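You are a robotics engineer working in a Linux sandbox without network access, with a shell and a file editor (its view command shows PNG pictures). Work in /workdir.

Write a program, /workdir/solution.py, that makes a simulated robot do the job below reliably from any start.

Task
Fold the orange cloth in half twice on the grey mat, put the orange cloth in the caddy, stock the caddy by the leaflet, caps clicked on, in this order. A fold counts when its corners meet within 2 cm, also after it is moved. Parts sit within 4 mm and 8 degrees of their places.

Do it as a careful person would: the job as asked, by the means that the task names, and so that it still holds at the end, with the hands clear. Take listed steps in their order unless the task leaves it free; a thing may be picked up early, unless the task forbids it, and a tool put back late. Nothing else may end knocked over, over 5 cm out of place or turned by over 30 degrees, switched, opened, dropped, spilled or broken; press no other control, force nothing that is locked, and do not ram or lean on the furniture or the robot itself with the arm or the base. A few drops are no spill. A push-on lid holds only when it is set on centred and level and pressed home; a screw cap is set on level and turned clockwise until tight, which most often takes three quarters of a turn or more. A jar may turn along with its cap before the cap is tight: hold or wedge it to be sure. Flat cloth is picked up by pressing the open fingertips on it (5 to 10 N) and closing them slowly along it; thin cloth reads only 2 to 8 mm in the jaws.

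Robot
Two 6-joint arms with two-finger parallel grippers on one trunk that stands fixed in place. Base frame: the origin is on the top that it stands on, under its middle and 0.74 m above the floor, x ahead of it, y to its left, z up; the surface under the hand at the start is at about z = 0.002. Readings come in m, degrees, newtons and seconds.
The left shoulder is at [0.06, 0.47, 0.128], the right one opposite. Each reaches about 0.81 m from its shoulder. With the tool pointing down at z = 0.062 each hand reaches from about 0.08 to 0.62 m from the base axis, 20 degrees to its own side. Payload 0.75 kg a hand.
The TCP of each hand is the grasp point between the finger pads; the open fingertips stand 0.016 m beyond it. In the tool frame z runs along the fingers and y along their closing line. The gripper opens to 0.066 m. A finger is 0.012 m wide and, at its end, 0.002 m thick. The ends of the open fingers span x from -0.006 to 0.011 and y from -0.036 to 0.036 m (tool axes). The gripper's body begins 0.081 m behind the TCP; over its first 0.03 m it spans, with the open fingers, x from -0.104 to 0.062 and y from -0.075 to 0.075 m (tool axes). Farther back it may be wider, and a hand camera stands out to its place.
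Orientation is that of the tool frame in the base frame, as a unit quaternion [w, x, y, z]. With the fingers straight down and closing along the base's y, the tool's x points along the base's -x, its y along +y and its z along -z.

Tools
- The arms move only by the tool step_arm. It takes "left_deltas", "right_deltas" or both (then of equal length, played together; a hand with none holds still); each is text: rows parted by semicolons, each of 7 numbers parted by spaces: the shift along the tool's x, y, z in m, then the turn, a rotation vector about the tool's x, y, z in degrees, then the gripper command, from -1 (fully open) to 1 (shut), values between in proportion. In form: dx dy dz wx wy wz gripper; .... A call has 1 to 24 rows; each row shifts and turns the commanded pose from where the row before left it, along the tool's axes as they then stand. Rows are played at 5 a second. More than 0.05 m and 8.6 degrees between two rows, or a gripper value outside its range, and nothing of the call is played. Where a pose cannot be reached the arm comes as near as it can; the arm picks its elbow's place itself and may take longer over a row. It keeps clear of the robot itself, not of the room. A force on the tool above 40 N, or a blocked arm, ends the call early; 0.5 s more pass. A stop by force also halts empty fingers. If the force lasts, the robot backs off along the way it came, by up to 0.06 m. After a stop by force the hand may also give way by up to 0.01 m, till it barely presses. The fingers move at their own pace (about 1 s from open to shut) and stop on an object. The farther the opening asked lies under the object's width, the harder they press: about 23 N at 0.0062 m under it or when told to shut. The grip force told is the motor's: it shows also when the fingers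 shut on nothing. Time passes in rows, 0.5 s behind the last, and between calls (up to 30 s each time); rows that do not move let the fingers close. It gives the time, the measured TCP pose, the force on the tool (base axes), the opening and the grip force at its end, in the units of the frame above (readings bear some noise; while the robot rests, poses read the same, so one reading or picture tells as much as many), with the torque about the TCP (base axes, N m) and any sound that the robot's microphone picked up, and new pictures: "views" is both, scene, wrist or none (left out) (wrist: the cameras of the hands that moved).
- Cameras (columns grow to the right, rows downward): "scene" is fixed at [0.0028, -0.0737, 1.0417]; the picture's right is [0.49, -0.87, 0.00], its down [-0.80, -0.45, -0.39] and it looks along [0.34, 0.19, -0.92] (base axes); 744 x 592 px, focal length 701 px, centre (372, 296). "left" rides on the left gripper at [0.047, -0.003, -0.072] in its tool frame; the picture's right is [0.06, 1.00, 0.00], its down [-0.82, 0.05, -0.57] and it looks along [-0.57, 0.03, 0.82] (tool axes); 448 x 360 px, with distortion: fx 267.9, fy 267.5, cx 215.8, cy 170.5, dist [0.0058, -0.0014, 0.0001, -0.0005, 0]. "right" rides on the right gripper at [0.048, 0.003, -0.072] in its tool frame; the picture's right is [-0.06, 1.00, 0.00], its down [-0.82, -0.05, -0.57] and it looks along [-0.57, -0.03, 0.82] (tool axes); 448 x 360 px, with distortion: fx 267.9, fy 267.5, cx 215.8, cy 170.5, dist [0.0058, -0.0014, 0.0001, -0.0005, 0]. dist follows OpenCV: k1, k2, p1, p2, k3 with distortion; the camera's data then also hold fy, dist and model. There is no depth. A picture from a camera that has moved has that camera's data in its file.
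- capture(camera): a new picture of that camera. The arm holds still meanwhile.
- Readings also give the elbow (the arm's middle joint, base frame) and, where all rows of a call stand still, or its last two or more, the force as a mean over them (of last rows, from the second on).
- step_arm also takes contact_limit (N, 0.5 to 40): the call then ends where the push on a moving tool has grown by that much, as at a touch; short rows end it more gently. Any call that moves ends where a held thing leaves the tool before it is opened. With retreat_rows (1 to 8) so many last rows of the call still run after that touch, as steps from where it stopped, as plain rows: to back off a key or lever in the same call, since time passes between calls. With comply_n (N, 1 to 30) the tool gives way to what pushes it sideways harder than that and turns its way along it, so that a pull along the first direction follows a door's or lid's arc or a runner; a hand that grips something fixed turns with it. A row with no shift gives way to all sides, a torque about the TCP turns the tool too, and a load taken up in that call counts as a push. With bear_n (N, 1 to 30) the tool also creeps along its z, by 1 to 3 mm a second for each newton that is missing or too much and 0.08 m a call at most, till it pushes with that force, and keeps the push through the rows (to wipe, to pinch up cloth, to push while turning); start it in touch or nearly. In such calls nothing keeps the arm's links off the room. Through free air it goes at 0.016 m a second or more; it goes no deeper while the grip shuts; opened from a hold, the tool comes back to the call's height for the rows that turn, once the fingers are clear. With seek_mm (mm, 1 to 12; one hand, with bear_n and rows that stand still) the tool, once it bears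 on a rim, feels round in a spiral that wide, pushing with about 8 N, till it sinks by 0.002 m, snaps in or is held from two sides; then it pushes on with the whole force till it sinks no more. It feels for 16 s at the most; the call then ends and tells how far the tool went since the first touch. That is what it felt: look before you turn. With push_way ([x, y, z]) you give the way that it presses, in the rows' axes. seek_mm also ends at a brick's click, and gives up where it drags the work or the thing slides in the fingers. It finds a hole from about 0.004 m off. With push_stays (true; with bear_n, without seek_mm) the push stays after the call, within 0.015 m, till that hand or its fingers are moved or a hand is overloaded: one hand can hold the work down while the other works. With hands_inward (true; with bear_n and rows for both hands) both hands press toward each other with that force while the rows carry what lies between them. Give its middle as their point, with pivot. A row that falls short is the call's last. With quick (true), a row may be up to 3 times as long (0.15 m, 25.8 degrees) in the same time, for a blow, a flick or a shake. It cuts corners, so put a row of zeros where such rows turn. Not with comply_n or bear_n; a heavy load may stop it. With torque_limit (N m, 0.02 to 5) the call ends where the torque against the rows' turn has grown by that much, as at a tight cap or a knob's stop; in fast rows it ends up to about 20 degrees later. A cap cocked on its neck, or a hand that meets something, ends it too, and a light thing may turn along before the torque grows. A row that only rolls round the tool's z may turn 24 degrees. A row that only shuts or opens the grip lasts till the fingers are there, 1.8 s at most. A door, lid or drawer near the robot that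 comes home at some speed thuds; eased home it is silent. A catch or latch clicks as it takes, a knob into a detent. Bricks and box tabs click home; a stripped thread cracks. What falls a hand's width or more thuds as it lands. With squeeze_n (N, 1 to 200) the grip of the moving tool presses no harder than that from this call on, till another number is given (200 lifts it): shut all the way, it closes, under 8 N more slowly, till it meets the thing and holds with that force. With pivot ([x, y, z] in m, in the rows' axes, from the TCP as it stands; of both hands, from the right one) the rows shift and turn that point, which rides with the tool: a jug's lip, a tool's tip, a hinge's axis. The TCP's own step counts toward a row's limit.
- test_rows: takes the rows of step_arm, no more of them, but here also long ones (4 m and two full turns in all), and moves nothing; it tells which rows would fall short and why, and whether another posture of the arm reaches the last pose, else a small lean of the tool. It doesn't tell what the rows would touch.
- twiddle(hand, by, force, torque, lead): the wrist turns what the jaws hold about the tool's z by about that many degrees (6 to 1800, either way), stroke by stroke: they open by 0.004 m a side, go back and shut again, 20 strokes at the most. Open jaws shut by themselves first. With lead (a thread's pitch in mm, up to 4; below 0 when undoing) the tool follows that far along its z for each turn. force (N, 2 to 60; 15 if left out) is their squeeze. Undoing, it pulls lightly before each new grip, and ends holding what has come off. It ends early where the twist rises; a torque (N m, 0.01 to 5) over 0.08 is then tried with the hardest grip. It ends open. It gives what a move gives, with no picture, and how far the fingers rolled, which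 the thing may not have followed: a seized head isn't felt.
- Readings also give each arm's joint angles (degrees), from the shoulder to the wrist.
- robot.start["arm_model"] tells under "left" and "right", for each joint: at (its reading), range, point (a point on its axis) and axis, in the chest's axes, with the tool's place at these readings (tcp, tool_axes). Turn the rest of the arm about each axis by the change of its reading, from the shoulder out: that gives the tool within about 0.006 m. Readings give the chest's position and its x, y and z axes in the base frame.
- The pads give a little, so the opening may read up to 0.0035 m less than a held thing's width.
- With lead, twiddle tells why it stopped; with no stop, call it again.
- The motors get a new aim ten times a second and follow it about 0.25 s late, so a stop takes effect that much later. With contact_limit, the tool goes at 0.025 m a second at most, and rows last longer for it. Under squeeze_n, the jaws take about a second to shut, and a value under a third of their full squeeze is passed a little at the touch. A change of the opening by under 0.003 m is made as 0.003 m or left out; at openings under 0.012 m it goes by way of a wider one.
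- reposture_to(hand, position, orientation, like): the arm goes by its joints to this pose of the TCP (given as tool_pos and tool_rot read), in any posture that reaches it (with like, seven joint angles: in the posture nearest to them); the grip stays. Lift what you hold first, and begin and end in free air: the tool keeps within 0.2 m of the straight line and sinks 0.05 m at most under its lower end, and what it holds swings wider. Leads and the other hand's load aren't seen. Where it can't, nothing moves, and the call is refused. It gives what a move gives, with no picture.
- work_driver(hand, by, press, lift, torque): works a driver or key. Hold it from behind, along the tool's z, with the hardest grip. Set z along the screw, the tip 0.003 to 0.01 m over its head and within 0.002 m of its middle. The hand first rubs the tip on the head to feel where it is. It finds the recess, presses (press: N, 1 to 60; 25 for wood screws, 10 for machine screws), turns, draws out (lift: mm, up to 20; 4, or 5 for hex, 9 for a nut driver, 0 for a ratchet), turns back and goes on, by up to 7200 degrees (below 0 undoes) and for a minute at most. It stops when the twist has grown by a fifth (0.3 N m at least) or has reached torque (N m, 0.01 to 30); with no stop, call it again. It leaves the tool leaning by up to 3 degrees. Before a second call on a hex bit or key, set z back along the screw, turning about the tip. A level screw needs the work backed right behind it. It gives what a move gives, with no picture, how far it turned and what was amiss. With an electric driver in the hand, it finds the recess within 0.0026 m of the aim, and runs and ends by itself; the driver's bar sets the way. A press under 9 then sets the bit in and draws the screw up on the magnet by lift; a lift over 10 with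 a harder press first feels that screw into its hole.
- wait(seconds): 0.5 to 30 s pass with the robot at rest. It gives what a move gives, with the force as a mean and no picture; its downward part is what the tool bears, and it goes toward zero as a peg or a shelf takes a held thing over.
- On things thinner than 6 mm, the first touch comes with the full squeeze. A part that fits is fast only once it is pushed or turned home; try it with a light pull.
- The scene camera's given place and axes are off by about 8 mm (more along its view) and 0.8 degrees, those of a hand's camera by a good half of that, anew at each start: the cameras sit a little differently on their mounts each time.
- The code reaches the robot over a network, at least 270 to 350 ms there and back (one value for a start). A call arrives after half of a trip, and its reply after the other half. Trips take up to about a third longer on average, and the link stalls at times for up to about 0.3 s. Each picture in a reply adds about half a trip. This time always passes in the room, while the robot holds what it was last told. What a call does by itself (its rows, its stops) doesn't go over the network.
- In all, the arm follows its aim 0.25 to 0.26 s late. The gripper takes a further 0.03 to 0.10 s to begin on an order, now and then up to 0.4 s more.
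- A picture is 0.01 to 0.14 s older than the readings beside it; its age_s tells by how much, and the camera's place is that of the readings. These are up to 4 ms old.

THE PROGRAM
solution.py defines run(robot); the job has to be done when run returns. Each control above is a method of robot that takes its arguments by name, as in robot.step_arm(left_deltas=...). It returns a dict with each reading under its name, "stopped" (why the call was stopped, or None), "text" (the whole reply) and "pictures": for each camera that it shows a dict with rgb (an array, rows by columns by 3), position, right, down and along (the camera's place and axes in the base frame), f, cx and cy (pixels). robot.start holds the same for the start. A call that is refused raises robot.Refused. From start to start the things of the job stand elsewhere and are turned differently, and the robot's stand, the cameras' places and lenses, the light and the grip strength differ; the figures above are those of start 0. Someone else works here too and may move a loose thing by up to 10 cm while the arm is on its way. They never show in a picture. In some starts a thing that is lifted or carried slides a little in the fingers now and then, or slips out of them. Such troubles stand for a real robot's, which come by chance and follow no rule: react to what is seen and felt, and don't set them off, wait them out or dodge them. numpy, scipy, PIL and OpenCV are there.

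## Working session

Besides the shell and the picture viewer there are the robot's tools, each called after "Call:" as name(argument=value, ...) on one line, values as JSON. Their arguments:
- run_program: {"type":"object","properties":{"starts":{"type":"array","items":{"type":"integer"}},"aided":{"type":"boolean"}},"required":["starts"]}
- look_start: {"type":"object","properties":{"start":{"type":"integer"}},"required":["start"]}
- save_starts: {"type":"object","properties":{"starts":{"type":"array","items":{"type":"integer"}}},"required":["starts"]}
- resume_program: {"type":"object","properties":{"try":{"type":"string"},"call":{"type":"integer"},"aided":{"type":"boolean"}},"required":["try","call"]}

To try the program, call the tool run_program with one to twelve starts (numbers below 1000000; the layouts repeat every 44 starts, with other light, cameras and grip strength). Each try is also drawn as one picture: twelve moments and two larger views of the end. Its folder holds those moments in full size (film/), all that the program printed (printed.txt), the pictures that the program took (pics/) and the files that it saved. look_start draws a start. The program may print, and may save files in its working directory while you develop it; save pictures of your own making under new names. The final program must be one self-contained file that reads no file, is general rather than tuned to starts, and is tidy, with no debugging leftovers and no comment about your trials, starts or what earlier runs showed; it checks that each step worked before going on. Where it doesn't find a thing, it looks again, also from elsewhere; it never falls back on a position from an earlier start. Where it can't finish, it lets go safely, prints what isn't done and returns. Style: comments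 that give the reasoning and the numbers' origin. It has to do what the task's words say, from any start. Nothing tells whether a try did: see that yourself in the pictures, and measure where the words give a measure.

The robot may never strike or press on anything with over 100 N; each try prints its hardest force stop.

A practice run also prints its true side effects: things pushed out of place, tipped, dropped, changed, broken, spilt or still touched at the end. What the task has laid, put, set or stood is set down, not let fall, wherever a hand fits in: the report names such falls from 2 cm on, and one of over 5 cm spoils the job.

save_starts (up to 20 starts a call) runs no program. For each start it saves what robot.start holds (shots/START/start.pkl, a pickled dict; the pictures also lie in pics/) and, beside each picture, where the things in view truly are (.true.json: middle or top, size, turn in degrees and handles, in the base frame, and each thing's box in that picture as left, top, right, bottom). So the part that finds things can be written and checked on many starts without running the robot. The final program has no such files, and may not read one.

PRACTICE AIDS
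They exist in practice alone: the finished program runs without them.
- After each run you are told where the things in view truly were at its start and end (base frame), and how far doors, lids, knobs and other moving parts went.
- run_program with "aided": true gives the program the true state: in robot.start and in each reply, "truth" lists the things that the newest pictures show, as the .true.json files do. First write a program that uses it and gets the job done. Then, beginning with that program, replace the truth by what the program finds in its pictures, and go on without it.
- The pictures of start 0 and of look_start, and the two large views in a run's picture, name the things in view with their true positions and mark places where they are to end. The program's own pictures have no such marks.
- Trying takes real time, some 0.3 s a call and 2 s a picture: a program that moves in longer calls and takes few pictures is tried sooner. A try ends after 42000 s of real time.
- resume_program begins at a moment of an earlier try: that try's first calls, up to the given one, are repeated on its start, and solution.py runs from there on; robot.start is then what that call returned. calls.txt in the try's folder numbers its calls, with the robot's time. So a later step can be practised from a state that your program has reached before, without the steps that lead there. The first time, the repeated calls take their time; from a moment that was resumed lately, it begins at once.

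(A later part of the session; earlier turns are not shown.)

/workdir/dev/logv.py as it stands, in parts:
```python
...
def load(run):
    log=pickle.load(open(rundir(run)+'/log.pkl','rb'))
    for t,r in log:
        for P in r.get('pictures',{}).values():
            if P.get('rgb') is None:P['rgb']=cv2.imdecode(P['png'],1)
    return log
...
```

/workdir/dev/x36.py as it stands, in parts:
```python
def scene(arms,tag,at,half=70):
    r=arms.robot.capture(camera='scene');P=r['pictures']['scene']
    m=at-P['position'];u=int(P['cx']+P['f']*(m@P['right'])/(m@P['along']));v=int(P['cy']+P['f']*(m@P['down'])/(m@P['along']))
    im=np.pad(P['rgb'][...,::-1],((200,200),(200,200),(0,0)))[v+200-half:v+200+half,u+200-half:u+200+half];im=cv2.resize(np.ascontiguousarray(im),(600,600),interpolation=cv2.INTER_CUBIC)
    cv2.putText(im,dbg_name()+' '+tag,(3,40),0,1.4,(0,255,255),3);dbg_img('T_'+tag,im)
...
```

```bash
cd /workdir; cat src/c_arm.py dev/hook.py dev/r.sh
```

```text
# ---------------------------------------------------------------------------------------------
# Moving the arms
# ---------------------------------------------------------------------------------------------

ROWS_PER_CALL = 24
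ROW_TURN = 6.0      # of the 8.6 degrees that a row may turn; the rest is room for the trailing
TRAVEL = 0.03       # m a row (0.15 m/s) in free air
GIVE = 0.2          # degrees that a joint's reading lags for each N m, measured against the table
SAFE_Z = 0.19       # the fingertips then clear the tallest part, 0.118, with a cap in them


def trailing(side, joints, way):
    """How far each joint's command lies ahead of its reading; way (-1 to 1) is how it last turned.

    Measured in free air: the friction has a fixed part and one that grows with the load, and the
    shoulder also droops under the load.
    """
    load = gravity_torque(side, joints)
    friction = np.array([0.12, 0.15, 0.1, 0.12, 0.12, 0.12]) + np.array([0, 0.1, 0.07, 0, 0, 0]) * np.abs(load)
    return way * friction - np.array([0, 0.17, 0, 0, 0, 0]) * load


class Arms:
    """Both arms, addressed in true poses.

    Rows are steps from the last command, which is never told. It is taken to lie ahead of the
    joint readings by the trailing, so each move also makes up for what the one before fell short.
    """

    def __init__(self, robot, world):
        self.robot, self.world, self.reply = robot, world, robot.start
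        self.way = {side: np.zeros(6) for side in SHOULDER}
        self.snaps = 0      # heard so far
        self.lead = {}      # of a command that was left beyond something firm
        self.jaws = {side: self.opening(side) for side in SHOULDER}

    def joints(self, side):
        return inverse(side, *read_pose(self.reply, side))

    def pose(self, side):
        return self.world.tool_pose(side, self.joints(side))

    def tip(self, side):
        p, R = self.pose(side)
        return p + R @ TIP

    def opening(self, side):
        return self.reply[side + "_opening"]

    def told(self, side):
        """The joint readings that the last command would give in free air."""
        return self.joints(side) + self.lead.get(side, 0)

    def play(self, tracks, look=False, tied=False, **options):
        """Run equally long tracks of (joint readings, opening), one per hand, as rows.

        Says whether they ran to their end. What hands fall short that are tied to something is
        not made up for: that would wind the soft arms up, and they would spring when let go.
        """
        steps = [self.steps(side, track) for side, track in tracks.items()]
        rows = []
        for together in zip(*steps):    # a step that is too long for one row is split
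            parts = 1 + int(max(max(norm(shift) / 0.049, norm(turn) / 8.5) for shift, turn, _ in together))
            rows += [[" ".join(f"{v:.6f}" for v in (*shift @ rot(turn * k / parts) / parts, *turn / parts, grip))
                      for shift, turn, grip in together] for k in range(parts)]
        for first in range(0, len(rows), ROWS_PER_CALL):
            lines = zip(*rows[first:first + ROWS_PER_CALL])
            last = first + ROWS_PER_CALL >= len(rows)
            self.reply = self.robot.step_arm(**{side + "_deltas": "; ".join(own) for side, own in zip(tracks, lines)},
                                             views="wrist" if look and last else "none", **options)
            self.snaps += "snap" in self.reply["text"]
            dbg_move(self, {s: t[first:first + ROWS_PER_CALL] or t for s, t in tracks.items()}, options)  #DBG
            if self.reply["stopped"] or "out of reach" in self.reply["text"]:
                return False
        if tied:
            self.lead.update({side: track[-1][0] - self.joints(side) for side, track in tracks.items()})
        return True

    def steps(self, side, track):
        """(shift, turn, gripper command) from each command of the track to the next."""
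        before, steps = self.told(side), []
        self.lead.pop(side, None)
        p0, R0 = forward(side, before + trailing(side, before, self.way[side]))[:2]
        for joints, self.jaws[side] in track:
            # A joint that is asked for a tenth of a degree or more counts as turning that way.
            self.way[side] = np.clip(self.way[side] + 20 * (joints - before), -1, 1)
            p, R = forward(side, joints + trailing(side, joints, self.way[side]))[:2]
            steps.append((R0.T @ (p - p0), rotvec(R0.T @ R), np.clip(1 - 2 * self.jaws[side] / FULL_OPENING, -1, 1)))
            before, p0, R0 = joints, p, R
        return steps

    def track(self, routes, step):
        """Tracks along routes of poses; the hands pass their n-th poses at the same time."""
        tracks = {side: [] for side in routes}
        here = {side: self.world.tool_pose(side, self.told(side)) for side in routes}
        *_, last = legs = list(zip(*routes.values()))
        for leg in legs:
            count = 0 if leg is not last else 1
            for side, end in zip(routes, leg):
                swing, roll = swing_and_roll(side, here[side], end)
                count = max(count, norm(end[0] - here[side][0]) / step, np.hypot(norm(swing), roll) / ROW_TURN)
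            count = int(np.ceil(count - 1e-3))
            for side, end in zip(routes, leg):
                poses = between(side, here[side], end, np.linspace(0, 1, count + 1)[1:])
                tracks[side] += [(self.world.joints_for(side, pose), self.jaws[side]) for pose in poses]
                here[side] = end
        return tracks

    def move_all(self, routes, step=TRAVEL, rest=0, look=False, **options):
        tracks = self.track(routes, step)
        # A picture is up to 0.14 s older than its readings, so the hand rests a row before it.
        rest = max(rest, int(look))
        return self.play({side: t + t[-1:] * rest for side, t in tracks.items()}, look, **options)

    def move(self, side, *route, **options):
        return self.move_all({side: route}, **options)

    def set_jaws(self, openings, rows=1, look=False, **options):
        tracks = {side: [(self.joints(side), o)
                         for o in np.linspace(self.jaws[side], opening, rows + 1)[1:]]
                  for side, opening in openings.items()}
        return self.play(tracks, look, **options)

    def settle(self, poses, within=0.001, tries=3):
        """Move again till the fingertips lie this close to where the poses put them."""
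        for _ in range(tries):
            off = {side: [pose] for side, pose in poses.items()
                   if norm(self.tip(side) - pose[0] - pose[1] @ TIP) > within}
            if off:
                self.move_all(off, rest=1)

    def push(self, side, pose, force=0.0, rows=4):
        """Go to a pose that may be blocked, and press down on it with this force.

        Each joint is led by its own share of the load. A command that merely lies lower would
        tilt the soft arm and drag the work sideways.
        """
        start, end = self.told(side), self.world.joints_for(side, pose)
        end = end - GIVE * force * jacobian(side, end)[2]
        track = [(joints, self.jaws[side]) for joints in np.linspace(start, end, rows + 1)[1:]]
        self.play({side: track + track[-1:]}, tied=True)

    def view(self, side):
        """The hand's picture at the end of the last move, or a new one."""
        if side not in self.reply.get("pictures", {}):
            self.reply = {**self.reply, "pictures": self.robot.capture(camera=side)["pictures"]}
        return View(self.reply, side, self.world)

    def look(self, poses):
        self.move_all({side: [pose] for side, pose in poses.items()}, look=True)
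        return [self.view(side) for side in poses]


# ---------------------------------------------------------------------------------------------
# The first look round
# ---------------------------------------------------------------------------------------------

def survey_pose(x, y, yaw):
    return np.array([x, y, 0.27]), tool_rot(yaw, -12)


# Places over the table from which the cameras cover all that the hands can reach. The fingers hide
# the lower corners of a picture, so the views overlap and turn.
SURVEY = [{"left": survey_pose(*left), "right": survey_pose(*right)} for left, right in (
    ((0.33, 0.42, 0), (0.27, -0.16, 10)), ((0.30, 0.24, 0), (0.25, -0.30, 40)),
    ((0.33, 0.20, -50), (0.36, -0.34, 90)), ((0.27, 0.32, -110), (0.20, -0.22, -10)),
    ((0.30, 0.42, -150), (0.40, -0.26, 130)), ((0.42, 0.36, -120), (0.30, -0.22, 60)))]
ELSEWHERE = [survey_pose(*place) for place in (
    (0.26, 0.50, 20), (0.40, 0.46, -60), (0.38, 0.24, 60), (0.28, 0.16, 40), (0.22, 0.14, -60),
    (0.26, 0.10, -140), (0.16, 0.24, -150), (0.24, 0.30, 170))]
PARKED = {"left": (np.array([0.30, 0.36, 0.27]), tool_rot(-20)),
          "right": (np.array([0.28, -0.44, 0.27]), tool_rot(20))}


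def check_poses(side, target, turns, leans, height):
    """Reachable poses that look at the target from several sides."""
    outward = heading(target - SHOULDER[side])
    poses = [looking_at(target, outward + turn, lean, height) for turn, lean in zip(turns, leans)]
    return [pose for pose in poses if reachable(side, *pose) and pose[0][0] < 0.45]


def survey(arms):
    """Find the mat and the caddy, and calibrate both arms on them. Gives the views."""
    world = arms.world
    arms.set_jaws({side: FULL_OPENING for side in SHOULDER})
    views = [view for poses in SURVEY for view in arms.look(poses)]
    for side in SHOULDER:
        own = [view for view in views if view.side == side]
        world.mounts[side] = (np.mean([v.given_mount[0] for v in own], 0),
                              Rotation.from_matrix([v.given_mount[1] for v in own]).mean().as_matrix())
        world.learn_cast(own)
    world.adjust(views, ("fingers",), WIDE)

    mat = find_rectangle(views, View.grey, MAT_HALF, MAT_TOP)
    if mat is None:
        raise Trouble("the mat was not found")
    world.put("mat", *mat)
    if not find_caddy(world, [view for view in views if view.side == "left"], ("mat",)):
        raise Trouble("the caddy was not found")
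    world.adjust(views, ("mat", "caddy"), WIDE, keep=False)

    # Lower and leaning postures, like those of the work, pin the joints' zeros down.
    middle = world.pose("mat")[0]
    for offset, turns, leans in (((0.12, 0.1), (-25, 25), (25, 10)), ((-0.1, 0.1), (-70, 0, 70), (0, 20, 0)),
                                 ((0.1, -0.1), (-40, 40), (-15, 15))):
        for pose in check_poses("right", middle + [*offset, 0], turns, leans, 0.16):
            views += arms.look({"right": pose})
    arms.move("right", PARKED["right"])
    for target, turns, leans in ((world.point("caddy", SOCKETS.mean(0)), (-100, -35, 35, 100), (0, -15, 0, 0)),
                                 (middle + [-0.05, 0.13, 0], (-20, 15), (15, 30)),
                                 (middle + [0.08, 0.08, 0], (0,), (35,))):
        for pose in check_poses("left", target, turns, leans, 0.18):
            views += arms.look({"left": pose})
    arms.move("left", PARKED["left"])
    world.adjust(views, ("mat", "caddy"), WIDE)
    return views
# ---- dev only ----
import pickle, os, sys, time, traceback
np.set_printoptions(precision=4, suppress=True, linewidth=220)
LOG = []; TAG = ['']; OFF = [0]
def dbg(*a):
    with open('dbg.txt', 'a') as f: print(*a, file=f)
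def dbg_tag(t): TAG[0] = t; dbg('##', t)
def dbg_img(name, im):
    os.makedirs('dbg', exist_ok=True); cv2.imwrite('dbg/%03d_%s.jpg' % (len(LOG) - 1, name), im)
def dbg_move(arms, tracks, options):
    r = arms.reply; LOG[-1][1]['_state'] = arms.world.state.copy()
    extra = [l for l in r['text'].split('\n') if not l.startswith(('left_', 'right_', 'chest', 'left joints', 'right joints', 'time_s', 'truth', 'stops so far'))]
    g=hands_gap({s:arms.pose(s) for s in SHOULDER})
    if g<.012:dbg('## GAP %.0f'%(g*1e3))
    for s in tracks:
        dbg('%3d %4.0f' % (len(LOG) - 1, r['time_s']), s[0], 'n%d' % len(tracks[s]), np.round(arms.tip(s), 4), 'e', np.round(difference(arms.pose(s), arms.world.tool_pose(s, tracks[s][-1][0])), 1), 'F', r[s + '_contact_force'], 'op', r[s + '_opening'], r[s + '_grasp_force'], options or '', str(extra)[:300] if extra else '')
def dbg_truth(name):
    for _, r in LOG[::-1]:
        for t in r.get('truth', []):
            if t['name'] == name: return t
class Rec:
    def __init__(s, robot):
        s.r = robot; s.start = robot.start; s.Refused = robot.Refused; LOG.append(('start', dict(robot.start)))
    def __getattr__(s, name):
        def f(**k):
            r = getattr(s.r, name)(**k); d = dict(r); d['_call'] = (name, k); LOG.append((TAG[0], d)); return r
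        return f
def dbg_key(r): return tuple(np.round(np.r_[r['time_s'], r['left_tool_pos'], r['right_tool_pos']], 4).tolist())
def dbg_save(name, arms, **extra):
    """state for resuming at the present call"""
    a = {k: v for k, v in vars(arms).items() if k not in ('robot', 'world', 'reply')}
    pickle.dump((dbg_key(arms.reply), dict(vars(arms.world)), a, extra), open('state_%s_%d.pkl' % (name, OFF[0] + len(LOG) - 1), 'wb'))
    dbg('saved', name, OFF[0] + len(LOG) - 1, arms.reply['time_s'])
def dbg_resume(robot):
    """arms, extra for a resumed try, or None"""
    import glob
    if robot.start['time_s'] == 0: return None
    key = np.array(dbg_key(robot.start)); best = None
    for f in glob.glob('/workdir/runs/*/state_*.pkl'):
        try: k, w, a, extra = pickle.load(open(f, 'rb'))
        except Exception: continue
        d = np.abs(np.array(k) - key) @ np.r_[0.001, np.ones(6)]
        if best is None or d < best[0]: best = d, f, w, a, extra
    d, f, w, a, extra = best; dbg('resumed', f, d); OFF[0] = int(f[:-4].split('_')[-1])
    world = World(); vars(world).update(w); arms = Arms(robot, world); vars(arms).update({k: v for k, v in a.items() if k not in ('told', 'lead')})
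    return arms, extra
def dbg_begin(robot):
    got = dbg_resume(robot)
    if got: return got[0]
    arms = Arms(robot, World()); survey(arms); w = arms.world
    for s in SHOULDER: dbg(s, np.round(w.arm(s), 1))
    for t, n in (('mat', 'grey mat'), ('caddy', 'teal cleaning caddy')): dbg(t, w.pose(t)[0], heading(w.pose(t)[1][:, 0]), dbg_truth(n))
    dbg_save('survey', arms); return arms
def dev_run(robot, main):
    try: main(Rec(robot))
    except Exception: dbg(traceback.format_exc()); print(traceback.format_exc().split("\n")[-2][-120:])
    finally:
        for _, r in LOG:
            if 'pictures' in r: r['pictures'] = {c: {**P, 'rgb': None, 'png': cv2.imencode('.png', P['rgb'])[1]} for c, P in r['pictures'].items()}
        pickle.dump(LOG, open('log.pkl', 'wb'))
LIKE = []
def dbg_like(*a): LIKE.append(a)
SH=dict(zip(['bottle','blower','tube','pot','blue cap','black cap','lid'],['white spray bottle','red air blower','yellow swab tube','green putty pot','blue bottle cap','black tube cap','green pot lid']))
def dbg_name(): return os.getcwd().split('/')[-1].replace('start','')
def dbg_part(v,poses,tag):
    if not LOG:return
    im=cv2.resize(np.ascontiguousarray(v.rgb[...,::-1]),None,fx=2,fy=2,interpolation=cv2.INTER_CUBIC)
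    P=[PARTS[n].outline(v,p)[0] for n,p in poses]+[v.world.point('caddy',e.at) for e in(CADDY_EDGES,RIM_EDGES)];P=np.vstack(P)
    for p in v.pixels(P)[v.depth(P)>.02]:cv2.circle(im,tuple(np.clip((p+.5)*2-.5,-1e4,1e4).round().astype(int).tolist()),2,(255,0,255),-1)
    cv2.putText(im,dbg_name()+' %d '%(len(LOG)-1)+tag,(3,40),0,1.4,(0,255,255),3);dbg_img('P_'+tag.replace(' ',''),im)
def dbg_lost(arms,name,load):
    dbg('## LOST',name,'held' if load else 'pick',arms.reply['stopped'])
    if 'truth' in LOG[0][1]:arms.robot.capture(camera='scene');dbg(dbg_truth(SH[name]))
def dbg_result(arms,room,name):
    if 'truth' not in LOG[0][1]:return
    arms.robot.capture(camera='left');t=dbg_truth(SH[name]);c=dbg_truth('teal cleaning caddy');own=(np.array(t['centre'])-c['centre'])@rot_z(c['yaw'])
    dbg('## RESULT',name,((np.r_[own[:2],t['foot_top_z'][0]]-room.stocked[name])*1e3).round(1),t['tilt'],'caddy',c['centre'][:2],c['yaw'])
def dbg_held(arms,load,own=None):
    v=arms.view('left');dbg_part(v,[(load.name,load.pose(v.tool))],'held '+load.name)
    if 'truth' not in LOG[0][1]:return
    t=dbg_truth(SH[load.name]);c=dbg_truth('teal cleaning caddy');f=load.pose(arms.pose('left'))[0]
    tp=arms.world.point('caddy',(at_height(np.array(t['centre'])-c['centre'],0))@rot_z(c['yaw']))
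    d=(at_height(tp,t['foot_top_z'][0])-f)@arms.pose('left')[1]
    dbg('true',(d*1e3).round(1),t['tilt'],'' if own is None else ('off',((tp-arms.world.point('caddy',own))@arms.pose('left')[1]*1e3)[:2].round(1).tolist()))
def dbg_at(arms,load,aim,f=''):
    dbg("at",f,((load.pose(arms.pose(HAND))[0]-aim)@arms.pose(HAND)[1]*[1e3,1e3,-1e3]).round(1),arms.reply["left_contact_force"][2],(arms.reply["stopped"] or "")[:12],arms.snaps)
HEMS=[]
def dbg_hem(e,d):HEMS.append((e,d))
VIEWS=[[]];CORN=[None]
def dbg_views(v):VIEWS[0]=v
def dbg_shift(arms):
    t=dbg_truth('grey mat');p,R=arms.world.pose('mat');A=rot_z(wrap(heading(R[:,0])-90,180))
    return lambda q:at_height(p+A@(np.array(q)-t['top']),q[2])
def dbg_corners(arms):
    t=dbg_truth('orange cloth')
    if not t:return np.zeros((0,3))
    f=dbg_shift(arms);c=CORN[0]=np.array([f(q) for q in t['own_corners']])
    dbg('cloth',(c*1e3).round().astype(int).tolist(),t['lies_open'],t['top_z'],'sides',(norm(c-np.roll(c,1,0))*1e3).round().astype(int),'diag',(norm(c[:2]-c[2:])*1e3).round().astype(int))
    return c
def dbg_pair(d,corners,way=0):
    c=CORN[0];f=lambda p:'?' if c is None else (lambda d:str(d.argmin()) if d.min()<.012 else '%d~'%d.argmin() if d.min()<.03 else 'x')(norm(c[:,:2]-p[:2]))
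    dbg('## pair','%d%s'%(d,'b' if way<0 else 'f'),'-'.join(f(v[0]) for v in corners.values()))
def dbg_plan(x):dbg('plan',[{s[0]:np.round(np.r_[st[s][0][:2]*1e3,wrap(st[s][1][0]),st[s][1][1:]]).astype(int).tolist() for s in st} if st else None for st in x])
def dbg_look(arms,sh,folds,way=None):
    tag=['heap' if len([1 for t,_ in LOG if t])==0 else 'laid','strip','packet','tray'][folds];dbg_tag(tag);c=dbg_corners(arms)
    sides,gaps=sh.shape([0,STRIP_WAY,PACKET_WAY,PACKET_WAY][folds]);m=''
    if len(c) and folds:
        D=norm(c[:,None]-c);m='MIS %d'%(1e3*(np.sort(D,1)[:,1].max() if folds==1 else D.max()))
    dbg('sheet %s %.3f'%(tag,sh.area),(sides*1e3).round().astype(int).tolist(),(gaps*1e3).round().astype(int).tolist(),m,'unseen',sh.unseen)
    dbg_sheet(sh,c,tag,.19 if folds<2 else .12);dbg_save(tag,arms)
def dbg_sheet(sh,c,tag,half=.19):
    cell=half/300;u=np.arange(half,-half,-cell)[:600];m=sh.middle;X,Y=np.meshgrid(m[0]+u,m[1]+u,indexing='ij');P=np.stack([X,Y,X*0+.004],-1)
    acc=np.zeros((600,600,3));n=np.zeros((600,600,1))
    for v in VIEWS[0]:
        px=v.pixels(P).astype(np.float32);im=cv2.remap(np.ascontiguousarray(v.rgb[...,::-1]),px[...,0],px[...,1],cv2.INTER_CUBIC);s=v.sees(P)[...,None];acc+=im*s;n+=s
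    im=(acc/np.maximum(n,1)).astype(np.uint8);f=lambda p:(int((m[1]+half-p[1])/cell),int((m[0]+half-p[0])/cell))
    for k,p in enumerate(c):cv2.circle(im,f(p),4,(0,255,0),2);cv2.putText(im,str(k),f(p),0,1,(255,255,255),2)
    cv2.putText(im,dbg_name()+' '+tag,(3,40),0,1.4,(0,255,255),3);dbg_img('S_'+tag,im)

FILM=[0]
def dbg_leg(arms,k):
    if not FILM[0]:return
    r=arms.robot.capture(camera='scene');P=r['pictures']['scene'];t=dbg_truth('orange cloth');c=np.array(t['own_corners']);D=norm(c[:,None]-c)
    m=np.array(t['centre'])-P['position'];u=int(P['cx']+P['f']*(m@P['right'])/(m@P['along']));v=int(P['cy']+P['f']*(m@P['down'])/(m@P['along']))
    im=np.pad(P['rgb'][...,::-1],((200,200),(200,200),(0,0)))[v+90:v+310,u+90:u+310];im=cv2.resize(np.ascontiguousarray(im),(600,600),interpolation=cv2.INTER_CUBIC)
    cv2.putText(im,'leg%d %d'%(k,D.max()*1e3),(3,40),0,1.4,(0,255,255),3);dbg_img('S_leg',im);dbg('leg',k,(c*1e3).round().astype(int).tolist(),[(arms.tip(s)*1e3).round().astype(int).tolist() for s in SHOULDER])
def variant(V):
    """next variant of a batch of resumes"""
    try:k=int(open('/workdir/dev/count').read())
    except Exception:k=0
    open('/workdir/dev/count','w').write(str(k+1));dbg('pinch variant',V[k%len(V)]);return V[k%len(V)]

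def dbg_snap(arms,name,side='right'):
    im=cv2.resize(np.ascontiguousarray(arms.view(side).rgb[0:300,70:370,::-1]),(600,600),interpolation=cv2.INTER_CUBIC);cv2.putText(im,dbg_name()+' '+name,(3,40),0,1.4,(0,255,255),3);dbg_img('T_'+name.replace(' ',''),im)
REL={}
def dbg_rel(arms,tag,inward=None):
    """corners as upper 1, lower 1, lower 2, upper 2: outward, along, up"""
    if 'truth' not in LOG[0][1]:return
    arms.robot.capture(camera='scene');c=np.array(dbg_truth('orange cloth')['own_corners'])
    if inward is not None:REL['u']=-toward(inward)
    u=REL['u'];v=np.cross(UP,u)
    if tag=='start':
        a=[k for k in range(4) if c[k]@v>c.mean(0)@v];pairs=[(k,[j for j in((k+1)%4,(k-1)%4) if j not in a][0]) for k in a];pairs.sort(key=lambda p:-c[list(p),2].sum()-.3*(c[list(p)]@u).sum())
        REL['k']=[pairs[0][0],pairs[1][0],pairs[1][1],pairs[0][1]]
    c=c[REL['k']]
    if inward is not None:REL['o']=c[1:3].mean(0)
    o=REL['o'];dbg('rel',tag,(np.c_[(c-o)@u,(c-o)@v,c[:,2]]*1e3).round().astype(int).tolist())
def dbg_ends(arms,points,ways,tag):
    for p,way in zip(points,ways):
        R=tool_rot(way,0);cam=at_height(p,.13)-toward(way)*.045;pose=cam-R@[.047,0,-.072],R;arms.jaws['right']=FULL_OPENING
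        if reachable('right',*pose):
            travel(arms,{'right':pose},look=True);dbg_snap(arms,tag);LOG[-1][1]['_end']=(tag,p,way)
for r in "$@"; do for d in /workdir/runs/$r*; do echo "== ${d##*/}"; grep -h '^rel\|^hems\|^sheet\|^pinch\|^theta\|^left\|^slid\|Error\|## [A-Z]' $d/dbg.txt | sed 's/, / /g; s/unseen.*//; s/^rel //' | awk '/^(hems|slid \[ |slid \[-|slid \[[0-9]|pinch|theta|left)/{printf "%s | ", $0; next}{print}' | sed 's/  */ /g' | cut -c1-200; done; done
```

```bash
cd /workdir; python - <<'E'
import json,glob
for s in range(20):
    f=glob.glob(f'shots/{s}/pics/*scene.true.json')
    if not f: print(s,'-');continue
    T=json.load(open(f[0]));T=T if isinstance(T,list) else T.get('things',T)
    d={t['name']:t for t in T}
    m=d['grey mat'];c=d['teal cleaning caddy']
    print(s,m.get('top'),m.get('yaw'),c['centre'][:2],c['yaw'],end=' | ' if s%2==0 else '\n')
E
grep -n "^BLOCK\|^TRAY\|^MAT_\|^TIP\|^SOCKETS" src/*.py; cat dev/fake.py dev/t7.py | head -70; sed -n '/^def tool_rot/,/^$/p;/^def reachable/,/^$/p;/^def between/,/^$/p;/^def swing_and_roll/,/^$/p' src/a_kin.py
```

```text
0 [0.375, -0.195, 0.002] -90.0 [0.415, 0.15] -90.0 | src/a_kin.py:36:TIP = np.array([0.0023, 0.0, 0.016])
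src/b_view.py:7:MAT_HALF = np.array([0.21, 0.19])
src/b_view.py:8:MAT_TOP = 0.002
src/b_view.py:9:BLOCK = (np.array([-0.1, -0.125, 0.0]), np.array([0.1, -0.063, 0.024]))
src/b_view.py:10:TRAY = (np.array([-0.1, -0.063, 0.0]), np.array([0.1, 0.125, 0.034]))
src/b_view.py:11:TRAY_MIDDLE = np.array([0.0, 0.031, 0.004])
src/b_view.py:12:TRAY_HALF = np.array([0.096, 0.09])
src/b_view.py:13:SOCKETS = np.array([[x, -0.094, 0.024] for x in (-0.07025, -0.01925, 0.02875, 0.07075)])
src/b_view.py:41:MAT_EDGES = Edges(r for r in box_edges(np.r_[-MAT_HALF, 0], np.r_[MAT_HALF, MAT_TOP])
"""a robot that only adds up its rows, for catching exceptions"""
import sys;sys.path.insert(0,'/workdir/dev')
from replay import *
class Fake:
    Refused=Exception
    def __init__(s,reply):
        s.start=dict(reply);s.start['pictures']={};s.r=dict(s.start);s.n=0;s.pose={k:read_pose(reply,k) for k in SHOULDER}
    def step_arm(s,**k):
        r=dict(s.r);s.n+=1
        for side in SHOULDER:
            if side+'_deltas' not in k:continue
            p,R=s.pose[side];rows=k[side+'_deltas'].split(';');assert len(rows)<=24
            for row in rows:
                v=np.array(row.split(),float);assert norm(v[:3])<=.05 and norm(v[3:6])<=8.6,v
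                p=p+R@v[:3];R=R@rot(v[3:6]);q=inverse(side,p,R)
                if not reachable(side,p,R,0):print('unreachable',side,p,q)
            s.pose[side]=p,R;r[side+'_tool_pos']=p;r[side+'_tool_rot']=np.roll(Rotation.from_matrix(R).as_quat(),1)
            r[side+'_opening']=max(.002,(1-v[6])/2*.066);r[side+'_grasp_force']=20.
        r['stopped']=None;r['text']='';r['time_s']+=len(rows)*.2+.8;s.r=r;return r
    def capture(s,**k):return {'pictures':{}}
def state(run,name):
    f=sorted(glob.glob(rundir(run)+f'/state_{name}*.pkl'),key=lambda f:int(f[:-4].split('_')[-1]))[0];k,wd,a,e=pickle.load(open(f,'rb'));w=World();vars(w).update(wd);return w,int(f[:-4].split('_')[-1])
def sheet_at(run,name,log=None,n=3):
    w,i=state(run,name);log=log or load(run);off=0
    l=open(rundir(run)+'/dbg.txt').readline().split()
    if l[0]=='resumed':off=int(l[1][:-4].split('_')[-1])
    vs=[View(r,'right',w) for t,r in log[:i-off+1] if 'right' in r.get('pictures',{})][-n:]
    w.adjust(vs,('mat','caddy'),CLOSE,keep=False);return Sheet.seen_in(vs,np.array([.37,-.12,0])),w,log[i-off][1]
import glob
import sys;sys.path.insert(0,'/workdir/dev')
from fake import *
import lib
lib.dbg=lambda *a:print(*[str(x)[:330] for x in a]) if a[0] not in('shift','pinch','laid with') and not str(a[0])[:1].isspace() and not str(a[0])[:1].isdigit() else None
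Sheet.shift_in=lambda *a:np.zeros(3);Sheet.still_in=lambda *a:True;Arms.view=lambda *a:None
def rect(c,way,l,w):
    g=Map(c-.36,c+.36,.001);P=g.points(0)-c;m=(np.abs(P@toward(way))<l/2)&(np.abs(P@toward(way+90))<w/2);return Sheet(g,m,m*1.,m|True)
for run in sys.argv[1:]:
    sh,w,r=sheet_at(run,'laid');P=work_place(w);print(run,P)
    for name,s,f in(('heap',sh,lambda a,r,s:spread(a,r,s,[])),('flat',rect(P,0,.279,.279),fold_first),('strip',rect(P+[.02,.1,0]-toward(STRIP_WAY)*.072,STRIP_WAY,.144,.279),fold_second),('packet',rect(P+[-.1,.06,0]-toward(PACKET_WAY)*.07,PACKET_WAY,.14,.144),stow)):
        a=Arms(Fake(r),w);t=time.time();print(name,is_flat(s),is_strip(s),is_packet(s),f(a,Room(w),s),'%.1f'%(time.time()-t))
def tool_rot(yaw, lean=0.0, bank=0.0):
    """Fingers down with the camera looking along yaw; lean swings the tips forward along yaw.

def reachable(side, p, R, margin=6):
    """The margin covers the joints' zero errors. A nearly straight elbow or wrist is shunned,
    since there small steps of the tool ask for large turns of the joints."""
    q = inverse(side, p, R)
    inside = np.all(q > JOINT_RANGE[:, 0] + margin) and np.all(q < JOINT_RANGE[:, 1] - margin)
    return bool(inside and q[2] > 28 + margin and q[4] > 15 and abs(q[3]) < 100)

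def between(side, start, end, fractions):
    """Poses on the straight way. The tool rolls the way round that its last joint allows."""
    (p0, R0), (p1, R1) = start, end
    swing, roll = swing_and_roll(side, start, end)
    return [(p0 + (p1 - p0) * t, rot(swing * t) @ R0 @ rot_z(roll * t)) for t in fractions]

def swing_and_roll(side, start, end):
    R0, R1 = start[1], end[1]
    axis = np.cross(R0[:, 2], R1[:, 2])
    swing = unit(axis) * np.degrees(np.arctan2(norm(axis), R0[:, 2] @ R1[:, 2]))
    roll = heading(((rot(swing) @ R0).T @ R1)[:, 0])
    by_joint = inverse(side, *end)[5] - inverse(side, *start)[5]
    return swing, roll + 360 * np.round((by_joint - roll) / 360)
Traceback (most recent call last):
  File "<stdin>", line 7, in <module>
KeyError: 'grey mat'
```

```bash
cd /workdir; python - <<'E'
import json,glob
for s in range(20):
    d={}
    for f in glob.glob(f'shots/{s}/pics/*.true.json'):
        T=json.load(open(f));T=T if isinstance(T,list) else T.get('things',T)
        d.update({t['name']:t for t in T})
    m=d.get('grey mat',{});c=d.get('teal cleaning caddy')
    print(s,m.get('top',[0,0])[1],c and (c['centre'][:2],c['yaw']),end=' | ' if s%4<3 else '\n')
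E
grep -h "^mat\|^caddy" runs/065_start[12]/dbg.txt | cut -c1-60; sed -n '/^def tool_rot/,/^def /p' src/a_kin.py; cat dev/x16.py dev/x29.py dev/x20.py; cat dev/build.py
```

```text
0 -0.195 ([0.415, 0.15], -90.0) | 1 0 None | 2 -0.145 ([0.424, 0.183], -180.0) | 3 -0.145 ([0.415, 0.2], -90.0)
4 -0.145 ([0.415, 0.2], -90.0) | 5 -0.195 ([0.415, 0.15], -90.0) | 6 -0.145 ([0.415, 0.2], -90.0) | 7 -0.195 ([0.415, 0.15], -90.0)
8 -0.095 ([0.415, 0.25], -90.0) | 9 -0.145 ([0.415, 0.2], -90.0) | 10 -0.145 ([0.415, 0.2], -90.0) | 11 -0.145 ([0.415, 0.2], -90.0)
12 -0.145 ([0.415, 0.2], -90.0) | 13 -0.145 ([0.415, 0.2], -90.0) | 14 -0.145 ([0.394, 0.126], 175.0) | 15 -0.095 None
16 -0.195 ([0.415, 0.15], -90.0) | 17 0 None | 18 0 None | 19 -0.145 ([0.415, 0.2], -90.0)
def tool_rot(yaw, lean=0.0, bank=0.0):
    """Fingers down with the camera looking along yaw; lean swings the tips forward along yaw.

    The closing line stays level, so that both fingertips meet a flat top together, unless bank
    swings the tips to the left.
    """
    return rot_z(yaw) @ rot([bank, 0, 0]) @ rot_y(-lean) @ FINGERS_DOWN


def forward(side, q):
def main(robot):
    arms=Arms(robot,World());views=survey(arms);room=Room(arms.world);dbg_save('survey',arms)
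    note_parts(room,[v for v in views if v.side=='left'][:6],list(PARTS));dbg('found',len(room.feet))
    fold_and_stow(arms,room)
def main(robot):
    arms,e=dbg_resume(robot);room=Room(arms.world)
    sh=look_at_cloth(arms);dbg_corners(arms);fold_first(arms,room,sh);sh=look_at_cloth(arms);dbg_look(arms,sh,1)
    frame=sh.frame(STRIP_WAY);o,c=(frame[1]+frame[2])/2,(frame[0]+frame[3])/2;inward=heading(c-o);hem=at_height(sh.edge(o+toward(inward)*.05,inward+180),CLOTH_Z)
    dbg_rel(arms,'start',inward);arms.jaws['right']=PINCH
    travel(arms, raised({"right": (hem + toward(inward) * 0.01, (inward, 20, 0))}, 0.045), look=True)
    hems_in(arms.view("right"), hem, inward + 180);dbg_snap(arms,'hem')
def main(robot):
    arms,e=dbg_resume(robot);room=Room(arms.world)
    sh=look_at_cloth(arms);dbg_corners(arms);fold_first(arms,room,sh);sh=look_at_cloth(arms);dbg_look(arms,sh,1);FILM[0]=1
    fold_second(arms,room,sh);sh=look_at_cloth(arms);dbg_look(arms,sh,2)
"""build.py dev [experiment.py] | final | lib"""
import sys,glob,re
parts=[open(f).read().rstrip('\n')+'\n' for f in sorted(glob.glob('/workdir/src/*.py'))]
src='\n\n'.join(parts)
if sys.argv[1]=='final':
    src='\n'.join(l for l in src.split('\n') if not l.rstrip().endswith('#DBG'))
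    assert 'dbg' not in src.lower()
    open('/workdir/solution.py','w').write(src)
else:
    src=src.replace('def run(robot):','def main(robot):')+'\n\n'+open('/workdir/dev/hook.py').read()
    open('/workdir/dev/lib.py','w').write(src)
    if sys.argv[1]=='dev':
        if len(sys.argv)>2:src+='\n\n'+open(sys.argv[2]).read()
        src+='\n\ndef run(robot):\n    dev_run(robot, main)\n'
        open('/workdir/solution.py','w').write(src)
compile(src,'s','exec')
```

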